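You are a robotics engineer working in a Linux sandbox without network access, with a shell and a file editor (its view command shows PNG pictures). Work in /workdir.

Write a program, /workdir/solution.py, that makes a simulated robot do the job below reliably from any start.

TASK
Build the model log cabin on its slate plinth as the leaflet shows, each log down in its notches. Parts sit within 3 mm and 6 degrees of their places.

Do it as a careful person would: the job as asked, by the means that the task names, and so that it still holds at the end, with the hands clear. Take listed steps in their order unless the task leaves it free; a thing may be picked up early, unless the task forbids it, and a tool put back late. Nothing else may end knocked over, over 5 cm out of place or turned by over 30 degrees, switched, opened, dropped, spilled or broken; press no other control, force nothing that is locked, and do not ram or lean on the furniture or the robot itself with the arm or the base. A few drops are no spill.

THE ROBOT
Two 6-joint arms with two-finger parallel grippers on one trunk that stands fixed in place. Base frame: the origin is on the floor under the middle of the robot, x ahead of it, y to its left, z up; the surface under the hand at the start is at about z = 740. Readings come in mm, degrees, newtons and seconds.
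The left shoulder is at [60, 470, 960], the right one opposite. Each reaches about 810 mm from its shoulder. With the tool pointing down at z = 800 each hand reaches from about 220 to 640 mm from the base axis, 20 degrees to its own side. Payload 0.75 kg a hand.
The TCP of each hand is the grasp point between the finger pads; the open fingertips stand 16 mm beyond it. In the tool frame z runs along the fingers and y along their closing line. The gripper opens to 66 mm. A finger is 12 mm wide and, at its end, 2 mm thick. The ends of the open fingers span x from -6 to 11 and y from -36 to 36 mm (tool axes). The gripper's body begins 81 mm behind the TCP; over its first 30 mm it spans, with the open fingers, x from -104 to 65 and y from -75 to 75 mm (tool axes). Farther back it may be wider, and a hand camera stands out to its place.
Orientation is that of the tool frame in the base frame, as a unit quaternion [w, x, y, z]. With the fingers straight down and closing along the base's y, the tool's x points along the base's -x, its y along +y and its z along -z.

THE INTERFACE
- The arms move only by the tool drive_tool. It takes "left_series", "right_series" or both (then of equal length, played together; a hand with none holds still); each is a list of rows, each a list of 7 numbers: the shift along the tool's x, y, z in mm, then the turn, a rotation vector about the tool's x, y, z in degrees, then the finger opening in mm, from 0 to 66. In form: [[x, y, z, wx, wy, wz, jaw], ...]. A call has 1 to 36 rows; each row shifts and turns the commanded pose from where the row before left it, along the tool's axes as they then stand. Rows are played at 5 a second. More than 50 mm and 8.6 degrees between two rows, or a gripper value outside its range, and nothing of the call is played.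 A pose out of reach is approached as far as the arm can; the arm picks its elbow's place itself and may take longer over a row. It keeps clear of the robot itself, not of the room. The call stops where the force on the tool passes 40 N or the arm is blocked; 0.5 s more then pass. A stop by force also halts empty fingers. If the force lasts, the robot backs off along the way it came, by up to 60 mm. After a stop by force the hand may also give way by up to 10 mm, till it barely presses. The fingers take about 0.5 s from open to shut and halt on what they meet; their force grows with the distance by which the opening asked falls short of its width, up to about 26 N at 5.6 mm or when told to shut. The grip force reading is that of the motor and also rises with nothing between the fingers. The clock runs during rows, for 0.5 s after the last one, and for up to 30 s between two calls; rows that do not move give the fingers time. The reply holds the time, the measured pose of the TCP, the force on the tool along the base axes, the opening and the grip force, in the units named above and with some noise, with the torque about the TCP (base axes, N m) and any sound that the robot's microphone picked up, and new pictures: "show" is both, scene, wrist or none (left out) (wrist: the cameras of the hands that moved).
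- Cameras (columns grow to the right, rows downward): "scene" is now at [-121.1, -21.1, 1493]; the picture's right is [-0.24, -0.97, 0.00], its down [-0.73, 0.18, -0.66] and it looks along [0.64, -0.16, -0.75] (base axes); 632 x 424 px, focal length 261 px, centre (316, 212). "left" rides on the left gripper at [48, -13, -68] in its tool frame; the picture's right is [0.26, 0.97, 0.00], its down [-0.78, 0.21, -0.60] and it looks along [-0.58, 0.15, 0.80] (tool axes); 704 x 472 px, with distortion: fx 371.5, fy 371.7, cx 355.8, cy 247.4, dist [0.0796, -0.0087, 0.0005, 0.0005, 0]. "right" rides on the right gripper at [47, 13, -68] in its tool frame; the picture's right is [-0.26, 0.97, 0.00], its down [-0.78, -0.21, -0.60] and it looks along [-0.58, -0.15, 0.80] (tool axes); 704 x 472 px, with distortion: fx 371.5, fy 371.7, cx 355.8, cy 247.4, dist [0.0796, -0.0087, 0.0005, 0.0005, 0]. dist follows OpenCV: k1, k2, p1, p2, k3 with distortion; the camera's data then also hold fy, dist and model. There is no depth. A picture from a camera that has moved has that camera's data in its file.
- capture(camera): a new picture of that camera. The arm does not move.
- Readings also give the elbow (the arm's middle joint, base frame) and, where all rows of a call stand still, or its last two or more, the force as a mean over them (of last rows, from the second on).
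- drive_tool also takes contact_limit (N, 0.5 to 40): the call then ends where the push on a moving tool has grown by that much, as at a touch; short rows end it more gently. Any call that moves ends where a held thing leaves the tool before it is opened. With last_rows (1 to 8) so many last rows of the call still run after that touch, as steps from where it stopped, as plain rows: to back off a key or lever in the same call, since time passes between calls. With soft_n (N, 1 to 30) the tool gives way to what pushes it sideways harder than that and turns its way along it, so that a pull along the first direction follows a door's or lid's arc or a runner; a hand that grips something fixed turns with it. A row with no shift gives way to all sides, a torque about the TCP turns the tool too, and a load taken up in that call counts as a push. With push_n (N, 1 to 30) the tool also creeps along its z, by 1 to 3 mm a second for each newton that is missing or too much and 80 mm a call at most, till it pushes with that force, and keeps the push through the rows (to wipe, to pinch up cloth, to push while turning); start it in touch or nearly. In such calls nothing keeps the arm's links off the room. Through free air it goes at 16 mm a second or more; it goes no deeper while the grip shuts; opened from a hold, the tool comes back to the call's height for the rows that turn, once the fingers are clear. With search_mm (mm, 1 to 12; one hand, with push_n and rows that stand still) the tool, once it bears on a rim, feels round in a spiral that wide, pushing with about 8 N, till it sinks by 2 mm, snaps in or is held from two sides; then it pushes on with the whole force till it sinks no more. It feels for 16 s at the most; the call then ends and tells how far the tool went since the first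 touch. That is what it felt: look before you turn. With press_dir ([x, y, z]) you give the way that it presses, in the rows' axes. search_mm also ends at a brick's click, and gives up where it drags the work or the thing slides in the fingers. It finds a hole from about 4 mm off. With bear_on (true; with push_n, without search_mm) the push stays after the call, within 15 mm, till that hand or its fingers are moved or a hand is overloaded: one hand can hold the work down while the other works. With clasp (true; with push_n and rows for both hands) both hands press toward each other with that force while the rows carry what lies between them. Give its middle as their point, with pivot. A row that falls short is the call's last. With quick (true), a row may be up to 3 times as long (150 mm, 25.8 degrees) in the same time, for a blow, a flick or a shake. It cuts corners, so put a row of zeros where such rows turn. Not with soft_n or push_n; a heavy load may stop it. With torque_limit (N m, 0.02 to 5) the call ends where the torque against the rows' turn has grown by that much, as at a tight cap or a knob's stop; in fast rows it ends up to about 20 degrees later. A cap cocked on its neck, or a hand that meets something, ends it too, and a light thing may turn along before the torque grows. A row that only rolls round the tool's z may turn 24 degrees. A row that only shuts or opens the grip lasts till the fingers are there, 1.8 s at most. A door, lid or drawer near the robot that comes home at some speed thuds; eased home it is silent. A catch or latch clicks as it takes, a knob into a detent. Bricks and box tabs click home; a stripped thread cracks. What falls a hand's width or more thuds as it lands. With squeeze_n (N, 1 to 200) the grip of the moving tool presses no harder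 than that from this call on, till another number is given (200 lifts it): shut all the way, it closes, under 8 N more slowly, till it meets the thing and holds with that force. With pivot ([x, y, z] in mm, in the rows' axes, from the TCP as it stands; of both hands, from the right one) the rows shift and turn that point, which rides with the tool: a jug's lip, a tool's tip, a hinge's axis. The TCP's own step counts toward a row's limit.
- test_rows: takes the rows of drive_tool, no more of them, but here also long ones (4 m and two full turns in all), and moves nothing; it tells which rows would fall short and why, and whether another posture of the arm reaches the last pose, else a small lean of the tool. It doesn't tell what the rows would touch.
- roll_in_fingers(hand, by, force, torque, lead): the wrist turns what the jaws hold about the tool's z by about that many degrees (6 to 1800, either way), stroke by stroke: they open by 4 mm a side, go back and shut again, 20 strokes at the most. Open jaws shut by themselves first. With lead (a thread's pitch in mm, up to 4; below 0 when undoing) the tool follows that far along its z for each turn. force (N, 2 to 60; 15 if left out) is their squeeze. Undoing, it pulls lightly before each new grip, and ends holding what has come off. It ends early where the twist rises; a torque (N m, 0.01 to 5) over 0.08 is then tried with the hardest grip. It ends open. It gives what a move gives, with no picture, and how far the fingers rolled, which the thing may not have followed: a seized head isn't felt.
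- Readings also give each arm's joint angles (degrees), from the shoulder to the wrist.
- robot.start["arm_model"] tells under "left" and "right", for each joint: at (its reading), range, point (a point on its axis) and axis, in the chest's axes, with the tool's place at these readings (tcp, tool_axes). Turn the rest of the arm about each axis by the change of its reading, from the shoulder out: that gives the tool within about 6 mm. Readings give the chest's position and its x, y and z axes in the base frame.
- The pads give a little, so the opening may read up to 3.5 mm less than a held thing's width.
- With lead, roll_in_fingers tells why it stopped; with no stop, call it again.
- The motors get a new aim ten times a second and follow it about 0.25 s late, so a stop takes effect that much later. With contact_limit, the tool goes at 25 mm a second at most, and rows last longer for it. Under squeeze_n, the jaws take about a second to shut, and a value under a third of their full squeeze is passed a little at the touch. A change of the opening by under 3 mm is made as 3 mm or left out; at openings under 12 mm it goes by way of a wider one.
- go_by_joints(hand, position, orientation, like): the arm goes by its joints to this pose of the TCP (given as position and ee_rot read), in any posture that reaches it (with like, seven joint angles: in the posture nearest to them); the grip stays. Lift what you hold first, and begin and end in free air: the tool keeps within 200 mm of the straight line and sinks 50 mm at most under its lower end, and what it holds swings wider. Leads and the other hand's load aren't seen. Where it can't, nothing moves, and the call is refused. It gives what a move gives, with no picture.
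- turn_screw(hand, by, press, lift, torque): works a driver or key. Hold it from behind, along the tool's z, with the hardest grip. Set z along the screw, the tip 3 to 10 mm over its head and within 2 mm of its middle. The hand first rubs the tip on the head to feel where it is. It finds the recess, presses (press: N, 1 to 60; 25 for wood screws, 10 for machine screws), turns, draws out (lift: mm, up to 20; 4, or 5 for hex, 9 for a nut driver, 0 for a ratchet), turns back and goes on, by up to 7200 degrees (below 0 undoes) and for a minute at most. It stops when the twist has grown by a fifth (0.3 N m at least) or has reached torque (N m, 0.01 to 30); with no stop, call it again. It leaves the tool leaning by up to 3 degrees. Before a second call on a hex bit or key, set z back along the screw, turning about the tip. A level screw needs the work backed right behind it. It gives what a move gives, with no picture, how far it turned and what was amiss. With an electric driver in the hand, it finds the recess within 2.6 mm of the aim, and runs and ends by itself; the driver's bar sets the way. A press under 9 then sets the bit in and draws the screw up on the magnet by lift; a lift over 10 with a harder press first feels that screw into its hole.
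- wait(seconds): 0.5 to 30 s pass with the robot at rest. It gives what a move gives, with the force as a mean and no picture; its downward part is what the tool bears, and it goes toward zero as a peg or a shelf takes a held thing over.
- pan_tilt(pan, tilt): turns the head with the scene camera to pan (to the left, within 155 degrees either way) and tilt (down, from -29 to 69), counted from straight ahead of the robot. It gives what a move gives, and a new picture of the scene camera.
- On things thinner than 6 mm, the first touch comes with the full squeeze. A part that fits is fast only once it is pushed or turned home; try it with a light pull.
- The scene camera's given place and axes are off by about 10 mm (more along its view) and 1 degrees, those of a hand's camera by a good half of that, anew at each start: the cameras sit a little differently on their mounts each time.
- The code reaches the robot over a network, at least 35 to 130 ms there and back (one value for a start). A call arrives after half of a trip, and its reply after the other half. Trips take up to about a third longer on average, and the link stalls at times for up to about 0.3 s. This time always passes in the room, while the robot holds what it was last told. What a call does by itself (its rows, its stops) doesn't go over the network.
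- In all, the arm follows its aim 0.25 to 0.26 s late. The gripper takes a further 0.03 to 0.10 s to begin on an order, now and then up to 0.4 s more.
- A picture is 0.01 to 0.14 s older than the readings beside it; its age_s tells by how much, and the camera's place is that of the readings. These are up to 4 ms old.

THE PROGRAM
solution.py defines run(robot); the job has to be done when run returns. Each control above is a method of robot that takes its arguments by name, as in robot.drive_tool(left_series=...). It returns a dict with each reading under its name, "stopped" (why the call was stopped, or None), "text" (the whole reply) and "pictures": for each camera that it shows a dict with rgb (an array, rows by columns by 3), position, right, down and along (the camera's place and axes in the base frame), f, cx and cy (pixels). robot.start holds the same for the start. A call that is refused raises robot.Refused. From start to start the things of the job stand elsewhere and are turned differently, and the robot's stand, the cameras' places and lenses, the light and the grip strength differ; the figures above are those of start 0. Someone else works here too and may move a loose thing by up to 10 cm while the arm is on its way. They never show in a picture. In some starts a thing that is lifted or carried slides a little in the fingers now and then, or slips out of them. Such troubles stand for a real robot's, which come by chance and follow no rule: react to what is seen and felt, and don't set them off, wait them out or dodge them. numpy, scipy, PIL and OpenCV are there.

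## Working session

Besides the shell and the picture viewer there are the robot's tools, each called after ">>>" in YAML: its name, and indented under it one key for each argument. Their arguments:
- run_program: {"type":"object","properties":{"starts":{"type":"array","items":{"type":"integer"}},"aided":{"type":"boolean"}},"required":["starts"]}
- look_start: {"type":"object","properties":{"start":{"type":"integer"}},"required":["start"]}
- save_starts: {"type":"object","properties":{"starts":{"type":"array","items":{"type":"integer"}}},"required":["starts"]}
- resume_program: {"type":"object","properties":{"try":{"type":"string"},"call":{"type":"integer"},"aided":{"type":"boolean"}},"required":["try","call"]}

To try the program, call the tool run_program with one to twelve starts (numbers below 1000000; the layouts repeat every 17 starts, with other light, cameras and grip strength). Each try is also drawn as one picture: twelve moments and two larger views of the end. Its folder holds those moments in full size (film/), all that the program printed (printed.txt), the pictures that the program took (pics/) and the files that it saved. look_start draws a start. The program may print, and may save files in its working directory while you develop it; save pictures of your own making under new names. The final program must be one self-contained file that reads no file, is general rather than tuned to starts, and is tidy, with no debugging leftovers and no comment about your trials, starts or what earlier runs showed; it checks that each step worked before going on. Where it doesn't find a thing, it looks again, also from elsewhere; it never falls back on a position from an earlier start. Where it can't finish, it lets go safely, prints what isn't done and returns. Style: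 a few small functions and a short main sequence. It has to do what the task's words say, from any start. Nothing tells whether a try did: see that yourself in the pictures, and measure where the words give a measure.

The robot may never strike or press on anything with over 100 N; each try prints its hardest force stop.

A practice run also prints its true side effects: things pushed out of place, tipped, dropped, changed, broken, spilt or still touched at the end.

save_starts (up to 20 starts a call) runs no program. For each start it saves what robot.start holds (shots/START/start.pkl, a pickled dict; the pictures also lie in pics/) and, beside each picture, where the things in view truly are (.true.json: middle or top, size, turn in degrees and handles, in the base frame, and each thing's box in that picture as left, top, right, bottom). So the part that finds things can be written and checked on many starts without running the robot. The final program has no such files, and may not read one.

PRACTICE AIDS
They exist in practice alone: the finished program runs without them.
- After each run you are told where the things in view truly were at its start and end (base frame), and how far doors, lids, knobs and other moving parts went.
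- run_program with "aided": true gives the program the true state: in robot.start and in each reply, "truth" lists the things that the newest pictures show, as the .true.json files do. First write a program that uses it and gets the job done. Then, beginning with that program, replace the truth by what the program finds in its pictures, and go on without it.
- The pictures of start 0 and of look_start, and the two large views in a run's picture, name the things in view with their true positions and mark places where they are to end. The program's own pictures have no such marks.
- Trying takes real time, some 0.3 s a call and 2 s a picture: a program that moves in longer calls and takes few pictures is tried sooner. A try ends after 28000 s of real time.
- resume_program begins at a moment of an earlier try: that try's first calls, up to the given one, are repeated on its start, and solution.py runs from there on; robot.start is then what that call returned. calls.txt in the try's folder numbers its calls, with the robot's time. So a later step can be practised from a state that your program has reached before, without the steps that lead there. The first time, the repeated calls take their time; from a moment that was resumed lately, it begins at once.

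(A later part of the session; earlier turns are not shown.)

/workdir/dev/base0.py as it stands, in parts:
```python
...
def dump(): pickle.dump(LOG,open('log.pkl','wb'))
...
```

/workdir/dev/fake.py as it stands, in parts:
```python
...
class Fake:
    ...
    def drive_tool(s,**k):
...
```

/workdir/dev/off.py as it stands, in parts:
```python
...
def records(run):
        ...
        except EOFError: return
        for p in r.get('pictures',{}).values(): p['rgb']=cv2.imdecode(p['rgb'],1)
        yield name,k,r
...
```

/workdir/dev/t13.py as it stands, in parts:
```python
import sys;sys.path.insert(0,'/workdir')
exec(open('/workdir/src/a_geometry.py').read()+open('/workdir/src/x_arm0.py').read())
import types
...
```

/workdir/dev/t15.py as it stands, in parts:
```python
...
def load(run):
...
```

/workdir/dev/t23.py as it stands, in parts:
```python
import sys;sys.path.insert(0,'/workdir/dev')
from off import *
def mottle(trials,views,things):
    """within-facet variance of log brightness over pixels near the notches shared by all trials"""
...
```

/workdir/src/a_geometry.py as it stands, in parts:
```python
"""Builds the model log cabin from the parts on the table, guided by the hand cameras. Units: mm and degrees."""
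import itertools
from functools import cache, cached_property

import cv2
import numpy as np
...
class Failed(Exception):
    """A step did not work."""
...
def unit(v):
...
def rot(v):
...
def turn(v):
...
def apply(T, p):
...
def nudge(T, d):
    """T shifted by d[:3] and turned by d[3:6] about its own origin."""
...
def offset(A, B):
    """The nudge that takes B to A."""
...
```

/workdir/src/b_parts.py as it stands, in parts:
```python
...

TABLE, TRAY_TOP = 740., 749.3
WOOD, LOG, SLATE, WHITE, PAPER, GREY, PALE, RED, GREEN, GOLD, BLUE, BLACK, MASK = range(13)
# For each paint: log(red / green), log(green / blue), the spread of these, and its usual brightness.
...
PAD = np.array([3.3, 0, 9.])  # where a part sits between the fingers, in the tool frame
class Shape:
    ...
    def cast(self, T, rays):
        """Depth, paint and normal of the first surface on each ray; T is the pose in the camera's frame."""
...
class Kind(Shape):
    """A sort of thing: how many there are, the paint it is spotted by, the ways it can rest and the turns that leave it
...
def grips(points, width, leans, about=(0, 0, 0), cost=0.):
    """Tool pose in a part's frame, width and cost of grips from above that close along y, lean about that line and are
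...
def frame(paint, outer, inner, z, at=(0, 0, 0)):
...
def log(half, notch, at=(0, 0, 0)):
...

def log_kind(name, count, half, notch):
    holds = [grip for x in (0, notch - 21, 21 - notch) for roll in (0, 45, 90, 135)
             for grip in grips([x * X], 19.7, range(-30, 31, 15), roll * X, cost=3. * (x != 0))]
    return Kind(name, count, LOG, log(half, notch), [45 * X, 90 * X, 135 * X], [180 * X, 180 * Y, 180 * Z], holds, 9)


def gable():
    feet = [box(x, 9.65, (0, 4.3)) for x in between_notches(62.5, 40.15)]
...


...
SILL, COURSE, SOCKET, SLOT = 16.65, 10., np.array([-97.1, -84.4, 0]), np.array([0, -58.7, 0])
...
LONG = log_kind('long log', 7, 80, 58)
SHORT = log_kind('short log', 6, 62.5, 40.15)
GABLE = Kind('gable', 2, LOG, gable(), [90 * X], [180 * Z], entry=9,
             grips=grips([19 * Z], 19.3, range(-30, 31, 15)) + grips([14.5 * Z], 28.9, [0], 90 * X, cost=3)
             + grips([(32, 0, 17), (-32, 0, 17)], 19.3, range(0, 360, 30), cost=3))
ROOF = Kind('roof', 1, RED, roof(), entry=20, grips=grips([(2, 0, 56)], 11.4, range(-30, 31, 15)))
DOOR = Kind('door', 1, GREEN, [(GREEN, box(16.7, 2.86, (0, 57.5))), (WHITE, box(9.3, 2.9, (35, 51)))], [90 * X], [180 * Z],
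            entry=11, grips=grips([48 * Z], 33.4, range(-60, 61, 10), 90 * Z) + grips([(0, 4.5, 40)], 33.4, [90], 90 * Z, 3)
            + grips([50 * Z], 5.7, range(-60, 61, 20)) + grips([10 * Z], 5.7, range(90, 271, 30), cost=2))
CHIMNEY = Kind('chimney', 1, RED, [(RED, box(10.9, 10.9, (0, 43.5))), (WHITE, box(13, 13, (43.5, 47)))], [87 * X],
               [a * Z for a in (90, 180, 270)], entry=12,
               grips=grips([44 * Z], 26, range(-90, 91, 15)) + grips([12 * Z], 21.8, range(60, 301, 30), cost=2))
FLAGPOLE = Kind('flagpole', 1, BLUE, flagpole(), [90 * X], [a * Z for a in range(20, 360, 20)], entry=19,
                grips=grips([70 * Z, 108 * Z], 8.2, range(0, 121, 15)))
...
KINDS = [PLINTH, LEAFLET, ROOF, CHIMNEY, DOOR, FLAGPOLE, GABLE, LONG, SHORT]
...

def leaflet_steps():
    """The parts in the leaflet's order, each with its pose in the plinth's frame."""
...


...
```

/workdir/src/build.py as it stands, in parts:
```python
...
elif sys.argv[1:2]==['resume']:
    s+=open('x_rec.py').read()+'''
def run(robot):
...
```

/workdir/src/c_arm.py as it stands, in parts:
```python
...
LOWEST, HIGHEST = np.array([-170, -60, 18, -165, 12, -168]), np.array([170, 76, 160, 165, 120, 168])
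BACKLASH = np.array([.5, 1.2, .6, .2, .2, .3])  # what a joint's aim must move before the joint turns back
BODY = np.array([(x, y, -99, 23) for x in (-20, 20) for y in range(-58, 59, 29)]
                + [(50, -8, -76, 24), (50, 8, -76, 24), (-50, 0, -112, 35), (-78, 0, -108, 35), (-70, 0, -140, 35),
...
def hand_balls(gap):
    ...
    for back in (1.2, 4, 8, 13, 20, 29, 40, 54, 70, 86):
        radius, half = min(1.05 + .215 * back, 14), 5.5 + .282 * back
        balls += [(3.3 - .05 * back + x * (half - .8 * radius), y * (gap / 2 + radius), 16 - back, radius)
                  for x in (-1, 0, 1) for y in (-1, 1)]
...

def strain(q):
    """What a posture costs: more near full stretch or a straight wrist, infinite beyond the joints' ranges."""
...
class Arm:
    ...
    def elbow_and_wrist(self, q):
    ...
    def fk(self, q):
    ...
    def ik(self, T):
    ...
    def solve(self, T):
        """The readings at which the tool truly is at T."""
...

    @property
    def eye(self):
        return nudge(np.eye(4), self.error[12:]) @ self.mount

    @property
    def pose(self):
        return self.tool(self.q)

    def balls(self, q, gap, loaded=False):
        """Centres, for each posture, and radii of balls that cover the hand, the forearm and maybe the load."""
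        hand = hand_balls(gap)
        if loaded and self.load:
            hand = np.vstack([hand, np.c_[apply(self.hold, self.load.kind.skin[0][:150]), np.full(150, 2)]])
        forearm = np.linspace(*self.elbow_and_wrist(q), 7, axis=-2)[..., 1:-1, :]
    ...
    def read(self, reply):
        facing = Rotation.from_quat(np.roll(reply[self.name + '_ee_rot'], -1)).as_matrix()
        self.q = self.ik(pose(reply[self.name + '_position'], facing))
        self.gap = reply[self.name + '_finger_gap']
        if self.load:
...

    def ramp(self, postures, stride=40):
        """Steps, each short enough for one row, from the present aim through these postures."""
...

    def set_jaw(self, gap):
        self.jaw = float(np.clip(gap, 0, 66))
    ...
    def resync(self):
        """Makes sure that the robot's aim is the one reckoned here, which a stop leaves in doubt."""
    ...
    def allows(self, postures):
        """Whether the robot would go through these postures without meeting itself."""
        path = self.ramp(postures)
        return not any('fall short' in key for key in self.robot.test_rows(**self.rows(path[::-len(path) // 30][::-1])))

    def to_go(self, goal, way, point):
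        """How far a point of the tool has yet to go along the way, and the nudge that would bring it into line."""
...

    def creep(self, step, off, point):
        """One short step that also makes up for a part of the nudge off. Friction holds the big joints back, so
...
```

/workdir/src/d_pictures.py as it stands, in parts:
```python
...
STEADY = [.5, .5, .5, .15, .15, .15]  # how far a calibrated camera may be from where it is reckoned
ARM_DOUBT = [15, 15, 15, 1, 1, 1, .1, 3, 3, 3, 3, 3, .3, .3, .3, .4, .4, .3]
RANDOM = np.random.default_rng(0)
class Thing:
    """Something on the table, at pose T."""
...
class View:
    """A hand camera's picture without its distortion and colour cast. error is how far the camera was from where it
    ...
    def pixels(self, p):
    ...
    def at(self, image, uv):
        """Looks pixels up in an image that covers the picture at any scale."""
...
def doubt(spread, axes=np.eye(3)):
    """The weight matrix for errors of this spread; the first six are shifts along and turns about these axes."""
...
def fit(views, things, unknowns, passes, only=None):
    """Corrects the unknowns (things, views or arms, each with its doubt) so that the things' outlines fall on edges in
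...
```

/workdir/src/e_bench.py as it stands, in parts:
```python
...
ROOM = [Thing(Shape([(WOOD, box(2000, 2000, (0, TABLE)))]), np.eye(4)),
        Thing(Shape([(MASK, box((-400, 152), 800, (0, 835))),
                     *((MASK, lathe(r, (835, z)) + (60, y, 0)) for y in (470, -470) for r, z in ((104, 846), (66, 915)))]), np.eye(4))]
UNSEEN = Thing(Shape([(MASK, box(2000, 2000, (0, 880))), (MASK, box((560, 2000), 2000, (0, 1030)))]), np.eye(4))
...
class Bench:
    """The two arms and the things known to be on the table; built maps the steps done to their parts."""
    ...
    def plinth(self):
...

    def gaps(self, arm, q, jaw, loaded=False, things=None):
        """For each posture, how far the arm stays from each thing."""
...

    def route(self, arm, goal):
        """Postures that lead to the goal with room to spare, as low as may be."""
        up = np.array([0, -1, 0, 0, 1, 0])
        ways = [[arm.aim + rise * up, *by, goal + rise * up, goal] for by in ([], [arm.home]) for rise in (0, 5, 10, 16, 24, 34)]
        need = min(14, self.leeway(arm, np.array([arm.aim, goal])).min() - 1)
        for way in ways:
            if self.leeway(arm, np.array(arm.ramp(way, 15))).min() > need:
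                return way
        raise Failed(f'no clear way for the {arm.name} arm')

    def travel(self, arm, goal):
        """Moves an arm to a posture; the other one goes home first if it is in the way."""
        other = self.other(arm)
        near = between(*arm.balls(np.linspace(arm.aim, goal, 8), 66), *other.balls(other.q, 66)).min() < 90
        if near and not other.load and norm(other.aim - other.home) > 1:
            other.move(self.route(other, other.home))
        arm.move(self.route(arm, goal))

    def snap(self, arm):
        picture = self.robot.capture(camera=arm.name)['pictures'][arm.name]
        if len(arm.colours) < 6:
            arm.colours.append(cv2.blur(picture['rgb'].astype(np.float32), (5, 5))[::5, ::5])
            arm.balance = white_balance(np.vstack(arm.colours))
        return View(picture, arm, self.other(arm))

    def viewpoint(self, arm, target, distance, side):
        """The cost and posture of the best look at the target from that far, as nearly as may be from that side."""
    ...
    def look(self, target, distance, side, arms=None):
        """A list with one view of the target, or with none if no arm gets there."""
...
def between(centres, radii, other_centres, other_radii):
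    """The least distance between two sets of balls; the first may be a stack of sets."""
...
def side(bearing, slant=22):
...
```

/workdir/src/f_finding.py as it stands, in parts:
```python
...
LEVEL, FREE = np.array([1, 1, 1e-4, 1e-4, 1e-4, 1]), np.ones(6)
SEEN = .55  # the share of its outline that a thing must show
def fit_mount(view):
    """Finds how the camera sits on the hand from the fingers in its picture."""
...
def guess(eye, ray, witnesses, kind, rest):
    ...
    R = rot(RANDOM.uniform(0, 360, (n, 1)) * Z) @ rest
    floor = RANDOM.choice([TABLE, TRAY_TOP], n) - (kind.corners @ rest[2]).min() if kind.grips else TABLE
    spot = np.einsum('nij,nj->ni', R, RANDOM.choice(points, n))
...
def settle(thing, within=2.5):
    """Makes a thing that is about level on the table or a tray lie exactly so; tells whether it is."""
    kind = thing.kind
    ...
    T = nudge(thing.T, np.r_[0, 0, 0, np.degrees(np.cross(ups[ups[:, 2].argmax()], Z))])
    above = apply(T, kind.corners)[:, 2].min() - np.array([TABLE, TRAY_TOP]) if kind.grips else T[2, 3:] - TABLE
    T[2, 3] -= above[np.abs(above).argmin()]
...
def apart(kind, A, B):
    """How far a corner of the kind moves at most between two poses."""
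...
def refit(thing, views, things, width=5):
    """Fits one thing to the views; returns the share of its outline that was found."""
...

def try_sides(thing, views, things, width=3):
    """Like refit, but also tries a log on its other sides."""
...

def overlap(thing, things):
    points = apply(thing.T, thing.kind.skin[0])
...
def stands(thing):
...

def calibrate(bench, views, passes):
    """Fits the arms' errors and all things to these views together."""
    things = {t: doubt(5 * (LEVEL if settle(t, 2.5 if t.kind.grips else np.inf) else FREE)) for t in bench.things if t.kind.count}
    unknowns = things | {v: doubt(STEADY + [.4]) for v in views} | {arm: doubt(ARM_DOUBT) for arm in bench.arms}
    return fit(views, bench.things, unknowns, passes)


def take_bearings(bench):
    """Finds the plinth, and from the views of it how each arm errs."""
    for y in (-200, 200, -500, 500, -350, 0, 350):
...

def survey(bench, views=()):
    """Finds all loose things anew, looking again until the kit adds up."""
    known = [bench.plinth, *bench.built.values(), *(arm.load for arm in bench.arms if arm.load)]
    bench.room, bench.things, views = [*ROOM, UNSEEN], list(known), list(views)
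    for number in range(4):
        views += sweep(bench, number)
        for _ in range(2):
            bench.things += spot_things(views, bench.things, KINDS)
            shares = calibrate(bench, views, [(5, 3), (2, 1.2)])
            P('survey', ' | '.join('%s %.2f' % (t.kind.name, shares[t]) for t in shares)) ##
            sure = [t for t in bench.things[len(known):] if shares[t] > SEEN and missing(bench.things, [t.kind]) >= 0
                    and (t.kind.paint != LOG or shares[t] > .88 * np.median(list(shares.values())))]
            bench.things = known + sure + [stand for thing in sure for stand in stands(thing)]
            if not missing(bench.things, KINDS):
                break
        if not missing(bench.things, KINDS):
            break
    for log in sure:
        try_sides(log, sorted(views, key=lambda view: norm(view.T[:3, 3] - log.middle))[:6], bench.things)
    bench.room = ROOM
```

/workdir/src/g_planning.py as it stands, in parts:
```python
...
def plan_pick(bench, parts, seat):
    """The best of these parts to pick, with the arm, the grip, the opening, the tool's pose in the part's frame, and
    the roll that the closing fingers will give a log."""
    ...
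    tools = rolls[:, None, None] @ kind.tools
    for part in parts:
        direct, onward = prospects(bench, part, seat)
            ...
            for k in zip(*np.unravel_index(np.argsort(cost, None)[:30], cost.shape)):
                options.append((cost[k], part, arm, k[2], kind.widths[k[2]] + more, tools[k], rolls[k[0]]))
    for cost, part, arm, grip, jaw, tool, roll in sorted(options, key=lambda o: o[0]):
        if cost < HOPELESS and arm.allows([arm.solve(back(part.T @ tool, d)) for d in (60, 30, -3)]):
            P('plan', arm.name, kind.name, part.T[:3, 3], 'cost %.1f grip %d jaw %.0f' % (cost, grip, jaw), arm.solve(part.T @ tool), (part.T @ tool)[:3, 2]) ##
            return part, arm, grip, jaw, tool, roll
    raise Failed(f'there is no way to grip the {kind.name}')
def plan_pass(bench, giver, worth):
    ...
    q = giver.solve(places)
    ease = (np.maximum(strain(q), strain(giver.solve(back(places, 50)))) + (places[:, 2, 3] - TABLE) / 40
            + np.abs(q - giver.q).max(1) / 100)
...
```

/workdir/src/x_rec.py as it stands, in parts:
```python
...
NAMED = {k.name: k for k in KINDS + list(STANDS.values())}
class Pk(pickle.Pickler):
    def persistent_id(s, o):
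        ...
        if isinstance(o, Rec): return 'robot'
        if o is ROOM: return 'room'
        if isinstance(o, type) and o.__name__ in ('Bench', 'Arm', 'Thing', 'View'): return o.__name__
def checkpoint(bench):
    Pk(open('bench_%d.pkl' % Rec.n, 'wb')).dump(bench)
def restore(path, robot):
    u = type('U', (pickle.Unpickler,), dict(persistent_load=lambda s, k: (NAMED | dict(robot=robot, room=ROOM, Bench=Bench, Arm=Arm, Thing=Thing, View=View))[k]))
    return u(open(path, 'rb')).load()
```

```bash
cd /workdir/src; cp -r ../src /tmp/src_bak16; python - <<'EOF'
import re
def sub(f,a,b,n=1):
    s=open(f).read();assert s.count(a)>=1,(f,a);open(f,'w').write(s.replace(a,b) if n==0 else s.replace(a,b,n))
def cut(f,a,b,new):
    s=open(f).read();i=s.index(a);j=s.index(b,i) if b else len(s);open(f,'w').write(s[:i]+new+s[j:])

# ---- parts
cut('b_parts.py','def log_kind','def gable','''def log_kind(name, count, half, notch):
    holds = [grip for x in (0, notch - 21, 21 - notch) for roll in (0, 45, 90, 135) for lean in range(-30, 31, 15)
             for grip in grips([rot(roll * X) @ (x, 0, abs(lean) / 10)], 19.7, [lean], roll * X, 3 * (x != 0) + (lean / 25) ** 2)]
    return Kind(name, count, LOG, log(half, notch), [45 * X, 90 * X, 135 * X], [180 * X, 180 * Y, 180 * Z], holds, 4.4)


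''')
sub('b_parts.py',"[180 * Z], entry=9,","[180 * Z], entry=4.4,")
sub('b_parts.py',"entry=20,","entry=7,")
sub('b_parts.py',"entry=11,","entry=10.4,")
sub('b_parts.py',"entry=19,","entry=18.6,")
cut('b_parts.py','def leaflet_steps',None,'''Step = namedtuple('Step', 'kind seat bearers')


def leaflet_steps():
    """The parts in the leaflet's order, each with its pose in the plinth's frame and the steps that it rests on."""
    steps, eaves = [], SILL + 6 * COURSE + .7
    for course in range(1, 7):
        z, below = SILL + course * COURSE, range(len(steps))[-2:]
        steps += [Step(SHORT, pose((58 * s, 0, z), rot(90 * Z)), below) if course % 2
                  else Step(LONG, pose((0, 40.15 * s, z)), below) for s in (1, -1)]
    return steps + [Step(DOOR, pose(SLOT + 16.2 * Z), ()),
                    *(Step(GABLE, pose((x, 0, eaves), rot(90 * Z)), (10, 11)) for x in (58, -58)),
                    Step(LONG, pose((eaves + 33.9) * Z), (13, 14)), Step(ROOF, pose((eaves + 7.4) * Z), (13, 14, 15)),
                    Step(CHIMNEY, pose((52, 0, eaves + 56.3)), (16,)), Step(FLAGPOLE, pose(SOCKET + 16.2 * Z), ())]


STEPS = leaflet_steps()
''')
sub('a_geometry.py','import itertools\n','import itertools\nfrom collections import namedtuple\nfrom contextlib import suppress\n')

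# ---- arm
sub('c_arm.py',"""BACKLASH = np.array([.5, 1.2, .6, .2, .2, .3])  # what a joint's aim must move before the joint turns back
""","""SAG = np.array([0, 1.1, .2, 0, 0, 0])  # how far a joint hangs behind its aim
SLACK = np.array([.6, 1.3, .7, .3, .3, .3])  # how far a joint's aim must turn back before the joint follows
""")
sub('c_arm.py',"5.5 + .282 * back\n","max(8.5, 5.5 + .282 * back)\n")
sub('c_arm.py',"(3.3 - .05 * back +","(2.6 - .04 * back +")
cut('c_arm.py','    def ramp','    def set_jaw','''    def ramp(self, postures, stride=45):
        """Steps, each short enough for one row, from the first of these postures through the others."""
        path = []
        for a, b in itertools.pairwise(postures):
            T = self.fk(np.linspace(a, b, 11))
            shift, swing = 10 * norm(offset(T[1:], T[:-1]).reshape(-1, 2, 3), axis=2).max(0)
            path += list(np.linspace(a, b, 2 + int(max(shift, 5.5 * swing, 4 * np.abs(b - a).max()) / stride))[1:])
        return np.array(path)

    def rows(self, path):
        T = self.fk(np.array([self.aim, *path]))
        steps = offset(inv(T[:-1]) @ T[1:], np.eye(4)).round(5)
        return {self.name + '_series': np.c_[steps, np.full(len(path), self.jaw)].tolist()}

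    def play(self, aims, stride=45):
        """Drives through these aims, and checks that nothing stopped the arm and that the load is still held."""
        path = self.ramp([self.aim, *aims], stride)
        for first in range(0, len(path), 36):
            leg, before = path[first:first + 36], self.q
            reply = self.robot.drive_tool(**self.rows(leg))
            self.read(reply)
            moved = self.q - before if len(leg) < 5 else leg[-1] - leg[-4]
            self.way = np.where(np.abs(moved) > .1, np.sign(moved), self.way)
            self.aim = self.q - SAG if reply['stopped'] else leg[-1]
            if reply['stopped']: P('STOPPED', reply['text']) ##
            if self.load and self.gap < self.load.kind.widths[self.grip] / 3:
                self.load = None
                raise Failed(f'the {self.name} hand lost its part')
            if reply['stopped']:
                raise Failed(f'the {self.name} arm stopped: {reply["stopped"]}')

    def move(self, postures):
        """Goes through these postures, allowing for sag and friction."""
        path = self.ramp([self.q, *postures], 40)
        aims = path - SAG + SLACK / 2 * np.tanh(5 * np.diff([self.q, *path], axis=0))
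        self.play([*aims, aims[-1]])

''')
cut('c_arm.py','        path = self.ramp(postures)\n','        return not any','        path = self.ramp([self.aim, *postures])\n')
cut('c_arm.py','    def creep',None,'''    def take_up_slack(self, way):
        """Turns the aims of the big joints till each one that a move along the way needs has begun to follow."""
        onward = (self.solve(pose(way) @ self.pose) - self.q) * [1, 1, 1, 0, 0, 0]
        for share in (.9, *[.3] * 7):
            behind = (np.abs(onward) > .05) & (np.sign(onward) != self.way)
            if behind.any():
                self.play([self.aim + share * SLACK * np.sign(onward) * behind])
                P('    slack', behind[:3], self.aim - self.q, self.pose[:3, 3]) ##

    def creep(self, step, off, point):
        """One short step that also makes up for a part of the nudge off. Friction holds the big joints back, so
        small errors are left to the wrist."""
        aim = self.tool(self.aim) @ pose(point)
        lever, axis = aim[:3, 3] - self.elbow_and_wrist(self.aim)[1], aim[:3, 2]
        spin = (off[3:] @ axis) * axis
        tilt = unit(off[3:] - spin) * max(norm(off[3:] - spin) - .6, 0)
        lean = .7 * np.degrees(np.cross(lever, off[:3])) / (lever @ lever)
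        mend = .75 * off if norm(off[:3]) > 2.2 else .45 * np.r_[off[:3], spin + tilt + lean]
        self.play([self.solve(nudge(pose(step) @ aim, mend) @ pose(-point))], 8)
''')

# ---- bench
cut('e_bench.py','    def gaps','    def gaps','''    @property
    def loose(self):
        return [thing for thing in self.things if thing.kind.grips and thing not in self.built.values()]

    def seat(self, step):
        return self.plinth.T @ STEPS[step].seat

    def follow_plinth(self, before):
        """Moves the built parts along with the plinth, which was at the pose before."""
        for part in self.built.values():
            part.T = self.plinth.T @ inv(before) @ part.T

''')
cut('e_bench.py','    def route','    def snap','''    def route(self, arm, goal):
        """Postures that lead to the goal with room to spare: as low as may be, or else by some detour."""
        up, ends, tried = np.array([0, -1, 0, 0, 1, 0]), np.array([arm.q, goal]), []
        detours = [np.linspace(*ends, 3) + RANDOM.uniform(0, 20, (3, 1)) * up + RANDOM.normal(0, [[5], [15], [5]], (3, 6))
                   for _ in range(60)]
        need = min(14, self.leeway(arm, ends).min() - 1)
        for way in [ends + rise * up for rise in (0, 5, 10, 16, 24, 34)] + detours:
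            way = [*np.clip(way, LOWEST - 4, HIGHEST + 4), goal]
            tried.append((self.leeway(arm, arm.ramp([arm.q, *way], 18)).min(), way))
            if tried[-1][0] > need:
                break
        leeway, way = max(tried, key=lambda t: t[0])
        if len(tried) > 6 or leeway < 8: P('  route', arm.name, len(tried), 'leeway %.1f need %.1f' % (leeway, need)) ##
        if leeway < min(need - 2, 2):
            raise Failed(f'there is no clear way for the {arm.name} arm')
        return way

    def travel(self, arm, goal):
        """Moves an arm to a posture; the other one goes home first if it is in the way."""
        other = self.other(arm)
        near = between(*arm.balls(np.linspace(arm.q, goal, 8), 66), *other.balls(other.q, 66)).min() < 90
        if near and not other.load and not other.at_home:
            other.move(self.route(other, other.home))
        arm.move(self.route(arm, goal))

''')
sub('c_arm.py','    def balls(','''    @property
    def at_home(self):
        return norm(self.q - self.home) < 6

    def balls(''')
sub('e_bench.py',"        return View(picture, arm, self.other(arm))","        note(self) ##\n        return View(picture, arm, self.other(arm))")

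# ---- finding
cut('f_finding.py','def try_sides','def overlap','''def mottle(logs, views, things):
    """For each of these guesses at one log, how unevenly lit its faces would be round the notches."""
    sums, count = np.zeros(len(logs)), 1
    for view, end in itertools.product(views, (1, -1)):
        scene = view.scene(things + logs)
        p = apply(scene[logs[0]][1], RANDOM.uniform(-1, 1, (1200, 3)) * [16, 9, 9] + end * (logs[0].kind.high[0] - 22) * X)
        p = p[(p[:, 2] > 20) & view.at(view.valid, view.pixels(p))]
        hits = [cast([scene.pop(log)], p / p[:, 2:]) for log in logs]
        shown = np.max([depth for depth, _, _ in hits], 0) < cast(scene.values(), p / p[:, 2:])[0]
        light = np.log(np.abs(view.at(view.rgb, view.pixels(p[shown]))[:, 0]) + 10)
        for k, (_, _, normals) in enumerate(hits if len(light) > 200 else []):
            face = np.unique(normals[shown] @ [1, 3.1, 7.7], return_inverse=True)[1]
            sums[k] += len(light) * np.log(np.var(light - (np.bincount(face, light) / np.bincount(face))[face]) + 1e-4)
        count += len(light)
    return sums / count


def try_sides(thing, views, things, width=3):
    """Like refit, but also tries a log on its other sides."""
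    if thing.kind not in (LONG, SHORT):
        return refit(thing, views, things, width)
    others = [t for t in things if t is not thing]
    trials = [Thing(thing.kind, thing.T @ pose(R=roll)) for roll in thing.kind.rests]
    shares = np.array([refit(trial, views, others, width) for trial in trials])
    best = np.argmax(shares - mottle(trials, views, others) / 2)
    P('  sides', thing.kind.name, shares, mottle(trials, views, others), np.array([t.T[2, 2] for t in trials]), best) ##
    thing.T = trials[best].T
    return shares[best]


''')
sub('f_finding.py',"RANDOM.choice([TABLE, TRAY_TOP], n)","RANDOM.choice(FLOORS, n)")
sub('f_finding.py',"- np.array([TABLE, TRAY_TOP]) if","- FLOORS if")
sub('f_finding.py',"on the table or a tray lie","on one of the floors lie")
sub('b_parts.py',"TABLE, TRAY_TOP = 740., 749.3\n","TABLE = 740.\nFLOORS = TABLE + np.array([0, 9.3, 16.2])  # the table, the trays and the slate\n")
cut('f_finding.py','def calibrate','def take_bearings','''def calibrate(bench, views, passes):
    """Fits the arms' errors and all things to these views together."""
    things = {t: doubt(5 * (LEVEL if settle(t, 2.5 if t.kind.grips else np.inf) else FREE))
              for t in bench.things if t.kind.count and t not in bench.built.values()}
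    unknowns = things | {v: doubt(STEADY + [.4]) for v in views} | {arm: doubt(ARM_DOUBT) for arm in bench.arms}
    return fit(views, bench.things, unknowns, passes, things)


''')
cut('f_finding.py','def survey',None,'''def survey(bench, views=()):
    """Finds all loose things anew, looking again until the kit adds up."""
    known, views = [bench.plinth, *bench.built.values()], list(views)
    bench.room, bench.things, before = [*ROOM, UNSEEN], list(known), bench.plinth.T
    for number in range(4):
        views += sweep(bench, number)
        for _ in range(2):
            bench.things += spot_things(views, bench.things, KINDS)
            shares = calibrate(bench, views, [(5, 3), (2, 1.2)])
            P('survey', ' | '.join('%s %.2f' % (t.kind.name, shares[t]) for t in shares)) ##
            sure = [t for t in shares if t not in known and shares[t] > SEEN and missing(bench.things, [t.kind]) >= 0
                    and (t.kind.paint != LOG or shares[t] > .88 * np.median(list(shares.values())))]
            bench.things = known + sure + [stand for thing in sure for stand in stands(thing)]
            if not missing(bench.things, KINDS):
                break
        if not missing(bench.things, KINDS):
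            break
    for part in bench.loose:
        try_sides(part, sorted(views, key=lambda view: norm(view.T[:3, 3] - part.middle))[:6], bench.things)
    bench.follow_plinth(before)
    bench.room = ROOM
''')

# ---- planning
cut('g_planning.py','    """The best of these parts to pick','    for part in parts','''    """The best of these parts to pick, with the arm, the grip, the opening and the tool's pose in the part's frame.
    A log may be taken a little canted, as the fingers roll it square."""
    kind, options = parts[0].kind, []
    cants = np.arange(-16, 17, 8) if kind in (LONG, SHORT) else np.zeros(1)
    tools = turn(cants[:, None] * X)[:, None, None] @ kind.tools
''')
sub('g_planning.py',"tools[k], rolls[k[0]]))","tools[k]))")
sub('g_planning.py',"jaw, tool, roll in sorted","jaw, tool in sorted")
sub('g_planning.py',"return part, arm, grip, jaw, tool, roll","return part, arm, grip, jaw, tool")
sub('g_planning.py',"back(places, 50)","back(places, 80)")

# ---- recorder
sub('x_rec.py',"        if o is ROOM: return 'room'\n","        if o is ROOM: return 'room'\n        if isinstance(o, list) and o and getattr(o[0], 'ndim', 0) == 3: return 'colours'\n        if isinstance(o, Thing) and o in FIXED.values(): return next(k for k in FIXED if FIXED[k] is o)\n")
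sub('x_rec.py',"class Pk(","FIXED = dict(r0=ROOM[0], r1=ROOM[1], unseen=UNSEEN)\nclass Pk(")
sub('x_rec.py',"(NAMED | dict(robot=robot,","(NAMED | FIXED | dict(colours=[0] * 6, robot=robot,")
sub('x_rec.py',"def restore(","def note(bench):\n    os.makedirs('st', exist_ok=True); Pk(open('st/%d.pkl' % Rec.n, 'wb')).dump(bench)\ndef restore(")
EOF
cat > h_skills.py <<'EOF'


# ---------------------------------------------------------------- handling the parts

SLIDING = np.array([1, 0, 1, 0, 1, 0])  # the ways in which a part can shift and turn between the fingers


def steer(arm, goal, way, stride, within=np.inf, point=PAD, press=9):
    """Creeps along the way, in steps that shrink to the stride, till a point of the tool is at the goal and that nearly
    in line, or till the aim has run press mm ahead. Returns how far the tool stays short."""
    (ahead, off), owed = arm.to_go(goal, way, point), 0
    for _ in range(20):
        if owed > press or ahead < .25 * stride + .3 and norm(off[:3]) < within:
            break
        step, before = np.clip(ahead, 0, max(stride, .35 * ahead)), ahead
        arm.creep(step * way, off, point)
        ahead, off = arm.to_go(goal, way, point)
        owed, within = max(owed + step + ahead - before, 0), within + .2 * (step < 1)
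        P('    creep %.1f -> %.1f owed %.1f' % (step, ahead, owed), off) ##
    return ahead


def withdraw(arm, way, distance, slowly=10):
    """Moves away in a straight line, slowly for the first mm."""
    start = arm.pose
    arm.take_up_slack(way)
    steer(arm, pose(slowly * way) @ start, way, 4)
    if steer(arm, pose(distance * way) @ start, way, distance / 2, press=20) > 20:
        raise Failed(f'the {arm.name} hand does not come free')


def sink(arm, target):
    """Lowers the load to the target with a light touch. Where it catches on the rim, it feels round in a spiral till it
    goes in, and then keeps to that line."""
    entry, point, goal = arm.load.kind.entry, arm.hold[:3, 3], target @ inv(arm.hold)
    ahead, owed, caught, aside, inside = arm.to_go(goal, -Z, point)[0], 0, 0, 0 * X, False
    while ahead > -1.5 and caught < 25 and (owed < 3.5 or ahead > entry / 2):
        if owed > 3.5:
            caught += 1
            aside = aside if inside else rot(200 * caught ** .5 * Z) @ X * caught ** .5 * (.9 if entry < 8 else .5)
        step, before = np.clip(4.5 - owed, .15, 1.5), ahead
        arm.creep(-step * Z, arm.to_go(pose(aside) @ goal, -Z, point)[1], point)
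        ahead, off = arm.to_go(goal, -Z, point)
        owed = max(owed + step + ahead - before, 0)
        if ahead < entry - 4 and not inside:
            aside, inside = -off[:3] * (entry > 8), True
        P('    sink %.1f -> %.1f owed %.1f caught %d' % (step, ahead, owed, caught), off, aside[:2], Rec.last[arm.name + '_wrist_force']) ##
    P('  SUNK %.1f caught %d' % (ahead, caught), off) ##


def slid(hold, slide):
    return nudge(pose(PAD), slide * SLIDING) @ pose(-PAD) @ hold


def grasp(arm, part, grip, tool, T):
    """Goes in along the fingers to the part, which is at T, shuts them, and checks that they hold it."""
    goal, width = T @ tool, part.kind.widths[grip]
    arm.take_up_slack(goal[:3, 2])
    steer(arm, back(goal, 20), goal[:3, 2], 8, 1.5)
    if steer(arm, goal, goal[:3, 2], 3, press=5) < 4:
        arm.set_jaw(0)
    P('  gap', arm.gap, width) ##
    if not -4.5 < arm.gap - width < 3:
        let_go(arm, max(arm.gap, width + 8), 60)
        raise Failed(f'the fingers missed the {part.kind.name}')
    usual, holds = inv(part.kind.tools[0, grip]), inv(arm.pose) @ T @ part.kind.alike
    hold = holds[apart(part.kind, holds, usual).argmin()]
    arm.load, arm.grip, arm.hold = part, grip, slid(usual, offset(hold @ inv(usual) @ pose(PAD), pose(PAD)))


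def let_go(arm, jaw, distance):
    arm.load = None
    arm.set_jaw(jaw)
    withdraw(arm, -arm.pose[:3, 2], distance)


def check_hold(bench, view):
    """Sees how the part sits in the fingers now."""
    arm, part, fits = view.arm, view.load, [(.25, view.arm.hold)]
    while len(fits) < 5 or len(fits) < 20 and max(share for share, _ in fits) < .45:
        elsewhere = len(fits) > 1
        part.T = view.tool @ slid(arm.hold, RANDOM.normal(0, [6, 0, 3, 0, 10, 0]) * elsewhere)
        share = fit([view], bench.things, {part: doubt([5, .3, 2, 1, 4, .7], view.tool[:3, :3])}, [(10, 6), (4, 2), (1.2,)], [part])[part]
        fits.append((share - .05 * elsewhere, inv(view.tool) @ part.T))
    before = arm.hold ##
    arm.hold = max(fits, key=lambda f: f[0])[1]
    part.T = view.tool @ arm.hold
    P('  hold %.2f %.2f' % (fits[1][0], max(f[0] for f in fits)), offset(arm.hold, before), 'vs nominal', offset(arm.hold, inv(part.kind.tools[0, arm.grip])), 'call', Rec.n) ##


def pick(bench, parts, seat):
    """Picks one of these parts up; returns the arm that holds it."""
    for _ in range(4):
        part, arm, grip, arm.jaw, tool = plan_pick(bench, parts, seat)
        bench.travel(arm, arm.solve(back(part.T @ tool, 60)))
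        before = part.T
        share = try_sides(part, [bench.snap(arm)], bench.things, 8)
        P('  seen %.2f' % share, offset(part.T, before), 'call', Rec.n) ##
        if share < SEEN - .1:
            break
        if apart(part.kind, part.T @ part.kind.alike, before).min() < 6:
            grasp(arm, part, grip, tool, part.T)
            withdraw(arm, Z, 50, part.kind.entry + 4)
            check_hold(bench, bench.snap(arm))
            return arm
        bench.travel(arm, arm.home)
    raise Failed(f'the {part.kind.name} is not where it was')


def hand_over(bench, giver, worth):
    """Passes the part to the other hand; returns that arm."""
    taker, part = bench.other(giver), giver.load
    posture, grip, tool = plan_pass(bench, giver, worth)
    bench.travel(giver, posture)
    check_hold(bench, bench.snap(giver))
    taker.jaw = part.kind.widths[grip] + 20
    bench.travel(taker, taker.solve(back(part.T @ tool, 90)))
    taker.move([taker.solve(back(part.T @ tool, 55))])
    seen = Thing(part.kind, part.T)
    share = fit([bench.snap(taker)], [seen], {seen: doubt([5, 5, 5, 2, 2, 2])}, [(16, 10), (6, 4), (2, 1.2)])[seen]
    P('  taker sees %.2f' % share, offset(seen.T, part.T), 'call', Rec.n) ##
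    if share < .25:
        raise Failed(f'the {taker.name} hand does not see the {part.kind.name} in the other')
    grasp(taker, part, grip, tool, seen.T)
    let_go(giver, giver.gap + 20, 80)
    bench.travel(giver, giver.home)
    check_hold(bench, bench.snap(taker))
    return taker


def sighted(bench, view):
    """The shift that takes the cabin from where it is reckoned to where this view shows it."""
    reckoned, cabin = view.T, [bench.plinth, *bench.built.values()]
    shares = fit([view], bench.things, {view: doubt([1.5, 1.5, 1, .3, .3, .4, .2])}, [(6, 4), (3, 2), (1.2,)], cabin)
    P('  cabin', np.array([shares[t] for t in cabin]), view.error) ##
    if max(shares.values()) < .25 and view.load.kind is not ROOF:
        raise Failed('the cabin is not where it was')
    return reckoned @ inv(view.T)


def rise(kind, T, seat):
    """How far the highest corner stands above its place."""
    return (apply(T, kind.corners) - apply(seat, kind.corners))[:, 2].max()


def place(bench, arm, seat):
    """Sets the held part into its seat, and lets go once it is seen to be down."""
    def aim():
        view = bench.snap(arm)
        check_hold(bench, view)
        target = sighted(bench, view) @ seat
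        P('  target', offset(target, seat), 'part', offset(part.T, target), 'rise %.1f' % rise(kind, part.T, target)) ##
        return target
    part, kind = arm.load, arm.load.kind
    jaw, things = kind.widths[arm.grip] + 8, [t for t in bench.things if t is not part]
    twin = kind.alike[access(bench, arm, seat @ kind.alike @ inv(arm.hold), jaw, things).argmin()]
    seat = seat @ twin
    bench.travel(arm, arm.solve(raised(seat, kind.entry + 32) @ inv(arm.hold)))
    target = aim()
    for _ in range(4):
        arm.take_up_slack(-Z)
        steer(arm, raised(target, kind.entry + 8) @ inv(arm.hold), -Z, 3, 1.2, arm.hold[:3, 3])
        sink(arm, aim())
        target = aim()
        if rise(kind, part.T, target) < .6 * kind.entry:
            let_go(arm, jaw, 45)
            part.T = part.T @ inv(twin)
            return
        withdraw(arm, Z, 16, 6)
    raise Failed(f'the {kind.name} does not go in')


def put_down(bench, arm):
    """Lays the held part on a free spot of the table."""
    kind, n = arm.load.kind, 3000
    R = rot(RANDOM.uniform(0, 360, (n, 1)) * Z) @ RANDOM.choice(kind.rests, n) @ RANDOM.choice(kind.alike, n)[:, :3, :3]
    spots = RANDOM.uniform((270, -400, FLOORS[2]), (520, 400, FLOORS[2]), (n, 3)) + bench.plinth.T[1, 3] * Y
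    tools = pose(spots - (R[:, 2] @ kind.corners.T).min(1)[:, None] * Z, R) @ inv(arm.hold)
    cost = strain(arm.solve(np.array([tools, raised(tools, 40)]))).max(0) + 6 * (1 + tools[:, 2, 2])
    k = np.argsort(cost)[:400]
    gaps = bench.gaps(arm, arm.solve(tools[k]), arm.gap + 16, True)
    tool = tools[k[np.argmin(cost[k] + crowding(gaps).sum(1) + np.maximum(30 - gaps, 0).sum(1) / 3)]]
    bench.travel(arm, arm.solve(raised(tool, 40)))
    arm.take_up_slack(-Z)
    steer(arm, tool, -Z, 8)
    steer(arm, raised(tool, -20), -Z, 3, press=5)
    let_go(arm, arm.gap + 16, 45)
EOF
cat > i_main.py <<'EOF'


# ---------------------------------------------------------------- the job

def get_ready(bench):
    """Brings both arms home and finds how their cameras sit and tint."""
    for arm in bench.arms[::-1]:
        arm.jaw = 30.
        arm.move([arm.home])
        arm.resync()
        fit_mount(bench.snap(arm))


def inspect(bench, step):
    """Looks at a built part, and at its fellow in the course, from three sides; strikes off what is out of place."""
    steps = [s for s in bench.built if STEPS[s].kind is STEPS[step].kind and STEPS[s].bearers == STEPS[step].bearers]
    middle, size = np.mean([bench.built[s].middle for s in steps], 0), STEPS[step].kind.size
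    views = [view for bearing in ((-150, -90, -30) if STEPS[step].kind is DOOR else (-150, -30, 90))
             for view in bench.look(middle, 130 + .6 * size, bench.plinth.T[:3, :3] @ side(bearing, 35))]
    unknowns = ({bench.built[s]: doubt(3 * FREE) for s in steps} | {bench.built[s]: doubt(LEVEL) for s in STEPS[step].bearers}
                | {view: doubt([1, 1, 1, .3, .3, .3, .2]) for view in views})
    shares = fit(views, bench.things, unknowns, [(6, 4), (3, 2), (1.2,)], [bench.plinth, *(t for t in bench.things if t in unknowns)])
    for s in steps:
        part, ideal = bench.built[s], Thing(STEPS[s].kind, bench.seat(s))
        P('INSPECT', s, part.kind.name, '%.2f %.2f' % (shares[part], shares[bench.plinth]), offset(inv(bench.plinth.T) @ part.T, STEPS[s].seat), 'off %.1f rise %.1f' % (norm(part.middle - ideal.middle), rise(part.kind, part.T, ideal.T)), 'call', Rec.n) ##
        if LENIENT and shares[part] > .4 and s > 11: continue ##
        if (shares[part] < SEEN - .1 or norm(part.middle - ideal.middle) > 3 or rise(part.kind, part.T, ideal.T) > 2.7
                or part.T[2, 2] < np.cos(np.radians(5))):
            del bench.built[s]
    return shares[bench.plinth] > SEEN - .1


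def build(bench, step):
    """Fetches the step's part, unless a hand holds it already, and sets it in its place on the parts that bear it."""
    kind, seat = STEPS[step].kind, bench.seat(step)
    P('STEP', step, kind.name, 'call', Rec.n, 'time', Rec.time, 'cpu %.0f' % time.process_time(), time.strftime('%X')) ##
    drift = [offset(bench.built[s].T @ inv(bench.seat(s)) @ seat, seat) for s in STEPS[step].bearers]
    seat = nudge(seat, np.mean(drift or [0 * FREE], 0) * (FREE if kind is CHIMNEY else LEVEL / 2))
    arm = next((arm for arm in bench.arms if arm.load), None) or pick(bench, clear_site(bench, kind), seat)
    part = arm.load
    direct, onward = prospects(bench, part, seat)
    while direct[arm][arm.grip] > onward[arm][arm.grip]:
        taker = bench.other(arm)
        arm = hand_over(bench, arm, np.minimum(direct[taker], onward[taker]))
    place(bench, arm, seat)
    bench.built[step] = part
    count = len(bench.built)
    inspect(bench, step)
    if len(bench.built) < count:
        raise Failed(f'a {kind.name} is out of place')
    for arm in bench.arms:
        if not arm.at_home:
            bench.travel(arm, arm.home)


def clear_site(bench, kind):
    """Takes away what has strayed onto the cabin; returns the parts of this kind to choose from."""
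    strays = sorted((t for t in bench.loose if norm((t.middle - bench.plinth.T[:3, 3])[:2]) < 90), key=lambda t: t.middle[2])
    while strays and [t.kind for t in strays] != [kind]:
        put_down(bench, pick(bench, strays[-1:], strays.pop().T))
    parts = strays or [t for t in bench.loose if t.kind is kind]
    if not parts:
        raise Failed(f'no {kind.name} is to be seen')
    return parts


def stand_back(bench):
    """Brings both arms home from wherever they stopped, the empty hands first."""
    for arm in sorted(bench.arms, key=lambda arm: bool(arm.load)):
        with suppress(Failed, bench.robot.Refused):
            arm.set_jaw(0 if arm.load else arm.gap + 8)
        if not arm.at_home and bench.leeway(arm, arm.q) < 14:
            with suppress(Failed, bench.robot.Refused):
                withdraw(arm, Z if arm.load else -arm.pose[:3, 2], 45)
        with suppress(Failed, bench.robot.Refused):
            arm.resync()
        with suppress(Failed, bench.robot.Refused):
            bench.travel(arm, arm.home)


def review(bench):
    """Inspects every part that nothing rests on; finds the plinth anew if it has been moved."""
    for step in sorted(bench.built, reverse=True):
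        if step in bench.built and not any(step in STEPS[s].bearers for s in bench.built):
            inspect(bench, step)


def recover(bench, patient):
    """Gets back to a known state. A part that is still held stays in the hand, if patient."""
    stand_back(bench)
    loaded = [arm for arm in bench.arms if arm.load]
    if not (loaded and patient):
        for arm in loaded:
            put_down(bench, arm)
        review(bench)
        survey(bench)


def assemble(bench):
    troubles = []
    while len(troubles) < TROUBLES:
        try:
            if troubles:
                recover(bench, troubles.count(troubles[-1]) % 3 > 0)
            while len(bench.built) < len(STEPS):
                checkpoint(bench) ##
                build(bench, min(set(range(len(STEPS))) - set(bench.built)))
            break
        except (Failed, bench.robot.Refused) as trouble:
            P('TROUBLE', trouble, 'call', Rec.n) ##
            troubles.append(len(bench.built))
    stand_back(bench)


TROUBLES, LENIENT = 4, True ##


def run(robot):
    robot = Rec(robot) ##
    bench = Bench(robot)
    get_ready(bench)
    survey(bench, take_bearings(bench))
    assemble(bench)
EOF
cat > ed.py <<'EOF'
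import os;os.chdir('/workdir/src')
def sub(f,a,b,n=1):
    s=open(f).read();assert s.count(a)>=1,(f,a);open(f,'w').write(s.replace(a,b) if n==0 else s.replace(a,b,n))
def cut(f,a,b,new):
    s=open(f).read();i=s.index(a);j=s.index(b,i) if b else len(s);open(f,'w').write(s[:i]+new+s[j:])
EOF
python build.py resume 016_start0 866; sed -n 864,869p ../runs/016_start0/calls.txt
```

```text
1515 lines
864 1028.8 s capture
865 1030.6 s drive_tool
866 1030.7 s capture
867 1044.1 s test_rows
868 1047.9 s drive_tool
869 1048.0 s capture
```

```bash
cd /workdir/src; cat > x_fix16.py <<'EOF'

def run(robot):
    Rec.n = 866
    b = restore('/workdir/runs/016_start0/bench_866.pkl', Rec(robot))
    for s, p in b.built.items():
        Ts = p.T @ p.kind.alike; p.T = Ts[apart(p.kind, Ts, b.seat(s)).argmin()]
        P(s, offset(p.T, b.seat(s)))
        if s == 3: p.T = b.seat(s)
    assemble(b)
EOF
python build.py resume 016_start0 866 x_fix16.py
cd ../dev; cat > t24.py <<'EOF'
import sys;sys.path.insert(0,'/workdir/dev')
from off import *
# smoke test with a kinematic robot and stale pictures
run='016_start0'
R=[r for i,(n,k,r) in zip(range(70),records(run))];pic={h:[r['pictures'][h] for r in R if h in r.get('pictures',{})][-1] for h in('left','right')}
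class F:
    Refused=KeyError;start=R[0]
    def __init__(s): s.r=dict(R[0],stopped=None,text='')
    def drive_tool(s,**k):
        for a in b.arms:
            h=a.name
            for row in k.get(h+'_series',[]):
                assert norm(row[:3])<=50 and norm(row[3:6])<=8.6,row
                s.T[h]=s.T[h]@pose(row[:3],rot(row[3:6]));s.r[h+'_finger_gap']=max(row[6],W[0])
            T=a.fk(a.ik(s.T[h])+SAG);s.r[h+'_position']=T[:3,3];s.r[h+'_ee_rot']=np.roll(Rotation.from_matrix(T[:3,:3]).as_quat(),1)
        Rec.last=s.r;Rec.n+=1
        return dict(s.r)
    def go_by_joints(s,**k): return s.r
    def test_rows(s,**k): return {}
    def capture(s,camera): return dict(pictures=pic)
os.chdir('/tmp');f=F();b=restore(f'/workdir/runs/{run}/bench_866.pkl',f);f.T={a.name:a.fk(a.aim) for a in b.arms};W=[0]
for s,p in b.built.items(): p.T=b.seat(s)
S.fit=lambda views,things,*a:{t:.7 for t in things}
S.mottle=lambda l,v,t:np.arange(4.)
g=S.grasp
def grasp(arm,part,grip,tool,T): W[0]=part.kind.widths[grip];g(arm,part,grip,tool,T)
S.grasp=grasp
S.P=lambda *a:None if a[0].startswith('  ') else print(*a)
S.assemble(b)
p=b.built.pop(17);p.T=pose((300,0,749.3));put_down(b,pick(b,[p],p.T));print(p.T)
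EOF
python t24.py 2>&1 | cut -c1-200 | tail -50
```

```text
1524 lines
STEP 11 long log call 0 time 0 cpu 1 10:26:06
plan left long log [508.57 174.01 758.65] cost 12.1 grip 45 jaw 36 [-30.87  59.44  60.34  -0.39  61.92  59.27] [ 0. -0. -1.]
pass cost 15.2 grip 5 [ -50.71   64.85   92.88 -153.39   98.37  108.07] [ 41.83  36.57  90.45  82.89  45.44 -56.73] [333.47  -2.67 905.23]
INSPECT 10 long log 0.70 0.70 [ 0. -0. -0.  0. -0. -0.] off 0.0 rise 0.0 call 60
INSPECT 11 long log 0.70 0.70 [ 0.04 -0.06 -2.58  0.14  0.09  0.  ] off 2.6 rise -2.4 call 60
STEP 12 door call 61 time 0 cpu 4 10:26:09
plan right door [379.39 -12.91 749.3 ] cost 5.4 grip 18 jaw 49 [ 48.33  47.17  82.38  37.34  30.69 107.85] [-0.01  0.5  -0.87]
INSPECT 12 door 0.70 0.70 [ 0.09 -0.1  -2.54 -0.4   0.01  0.01] off 2.5 rise -2.5 call 105
STEP 13 gable call 106 time 0 cpu 6 10:26:11
plan right gable [ 279.48 -586.11  749.3 ] cost 1.1 grip 5 jaw 35 [-32.63  20.75 133.19  -0.27  23.49  58.63] [ 0.  0. -1.]
INSPECT 13 gable 0.70 0.70 [ 0.04 -0.08 -1.8   0.02  0.01  0.  ] off 1.8 rise -1.8 call 145
STEP 14 gable call 146 time 0 cpu 6 10:26:11
plan right gable [ 331.53 -587.83  749.3 ] cost 1.8 grip 1 jaw 35 [-43.18  37.51 110.88  26.86  53.14  27.77] [ 0.02  0.5  -0.87]
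INSPECT 13 gable 0.70 0.70 [ 0.04 -0.08 -1.8   0.02  0.01  0.  ] off 1.8 rise -1.8 call 187
INSPECT 14 gable 0.70 0.70 [ 0.06 -0.07 -2.25 -0.03  0.03  0.02] off 2.3 rise -2.2 call 187
STEP 15 long log call 188 time 0 cpu 7 10:26:12
plan left long log [482.8   44.34 758.65] cost 14.5 grip 89 jaw 36 [-50.36  70.75  42.42  29.6   53.44 -68.24] [ 0.5   0.02 -0.87]
pass cost 14.2 grip 4 [ -36.99   55.16   95.11 -123.12   74.92  -32.05] [46.25 40.81 83.1  79.32 36.4  80.7 ] [375.91  34.54 879.96]
INSPECT 15 long log 0.70 0.70 [ 0.07 -0.09 -2.59 -0.27 -0.16  0.  ] off 2.6 rise -2.3 call 245
STEP 16 roof call 246 time 0 cpu 8 10:26:13
plan right roof [ 465.32 -586.27  749.3 ] cost 1.0 grip 4 jaw 27 [-17.8   36.5   93.12  -0.5   47.78 -16.26] [-0. -0. -1.]
INSPECT 16 roof 0.70 0.70 [ 0.07 -0.12 -2.99 -0.28 -0.16  0.  ] off 3.0 rise -2.4 call 287
STEP 17 chimney call 288 time 0 cpu 9 10:26:13
plan right chimney [444.56  -7.84 749.3 ] cost 1.1 grip 10 jaw 42 [ 48.29  59.48  53.83   9.11  51.82 -38.11] [ 0.04  0.26 -0.97]
INSPECT 17 chimney 0.70 0.70 [ 0.01 -0.01 -4.8  -0.32 -0.17 -0.  ] off 4.8 rise -4.7 call 332
STEP 18 flagpole call 333 time 0 cpu 9 10:26:14
plan right flagpole [524.06  -8.58 749.3 ] cost 1.7 grip 5 jaw 24 [46.03 57.82 55.81 -4.36 33.91  5.97] [ 0.37  0.33 -0.87]
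INSPECT 18 flagpole 0.70 0.70 [ 0.12 -0.08 -2.71  0.01  0.07  0.04] off 2.7 rise -2.7 call 382
plan right chimney [300.    0.  749.3] cost 0.9 grip 12 jaw 42 [ 64.41  53.99  63.29  -0.86  60.2  -26.08] [ 0.  0. -1.]
[[   0.95   -0.3    -0.    279.64]
 [   0.3     0.95   -0.   -392.75]
 [   0.      0.      1.    736.21]
 [   0.      0.      0.      1.  ]]
```

>>> resume_program:
  try: "016_start0"
  call: 866
  aided: true

```text
start 0: the program ran to its end; ended at 2559 s after 1136 calls; force stops 0; side effects: lc long4 is still touched; picture: runs/017_start0/film.png
truly, at the start (base frame, mm): cabin plinth middle [436.0, -211.0, 757.0], turned -85.0 degrees; short log middle [278.0, -443.0, 759.0], turned -92.0 degrees; long log middle [269.0, 149.0, 759.0], turned -89.0 degrees; short log middle [330.0, -445.0, 759.0], turned -92.0 degrees; long log middle [323.0, 109.0, 759.0], turned 80.0 degrees; short log middle [382.0, -447.0, 759.0], turned -92.0 degrees; long log middle [373.0, 150.0, 759.0], turned -89.0 degrees; short log middle [433.0, -450.0, 759.0], turned -92.0 degrees; long log middle [425.0, 150.0, 759.0], turned -89.0 degrees; short log middle [485.0, -452.0, 759.0], turned -92.0 degrees; long log middle [477.0, 151.0, 759.0], turned -89.0 degrees; short log middle [537.0, -454.0, 759.0], turned -92.0 degrees; long log middle [529.0, 151.0, 759.0], turned -89.0 degrees; gable middle [271.0, -597.0, 772.0], turned -92.0 degrees; gable middle [323.0, -599.0, 772.0], turned -92.0 degrees; long log middle [475.0, 32.0, 759.0], turned -177.0 degrees
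truly, at the end (base frame, mm):
```

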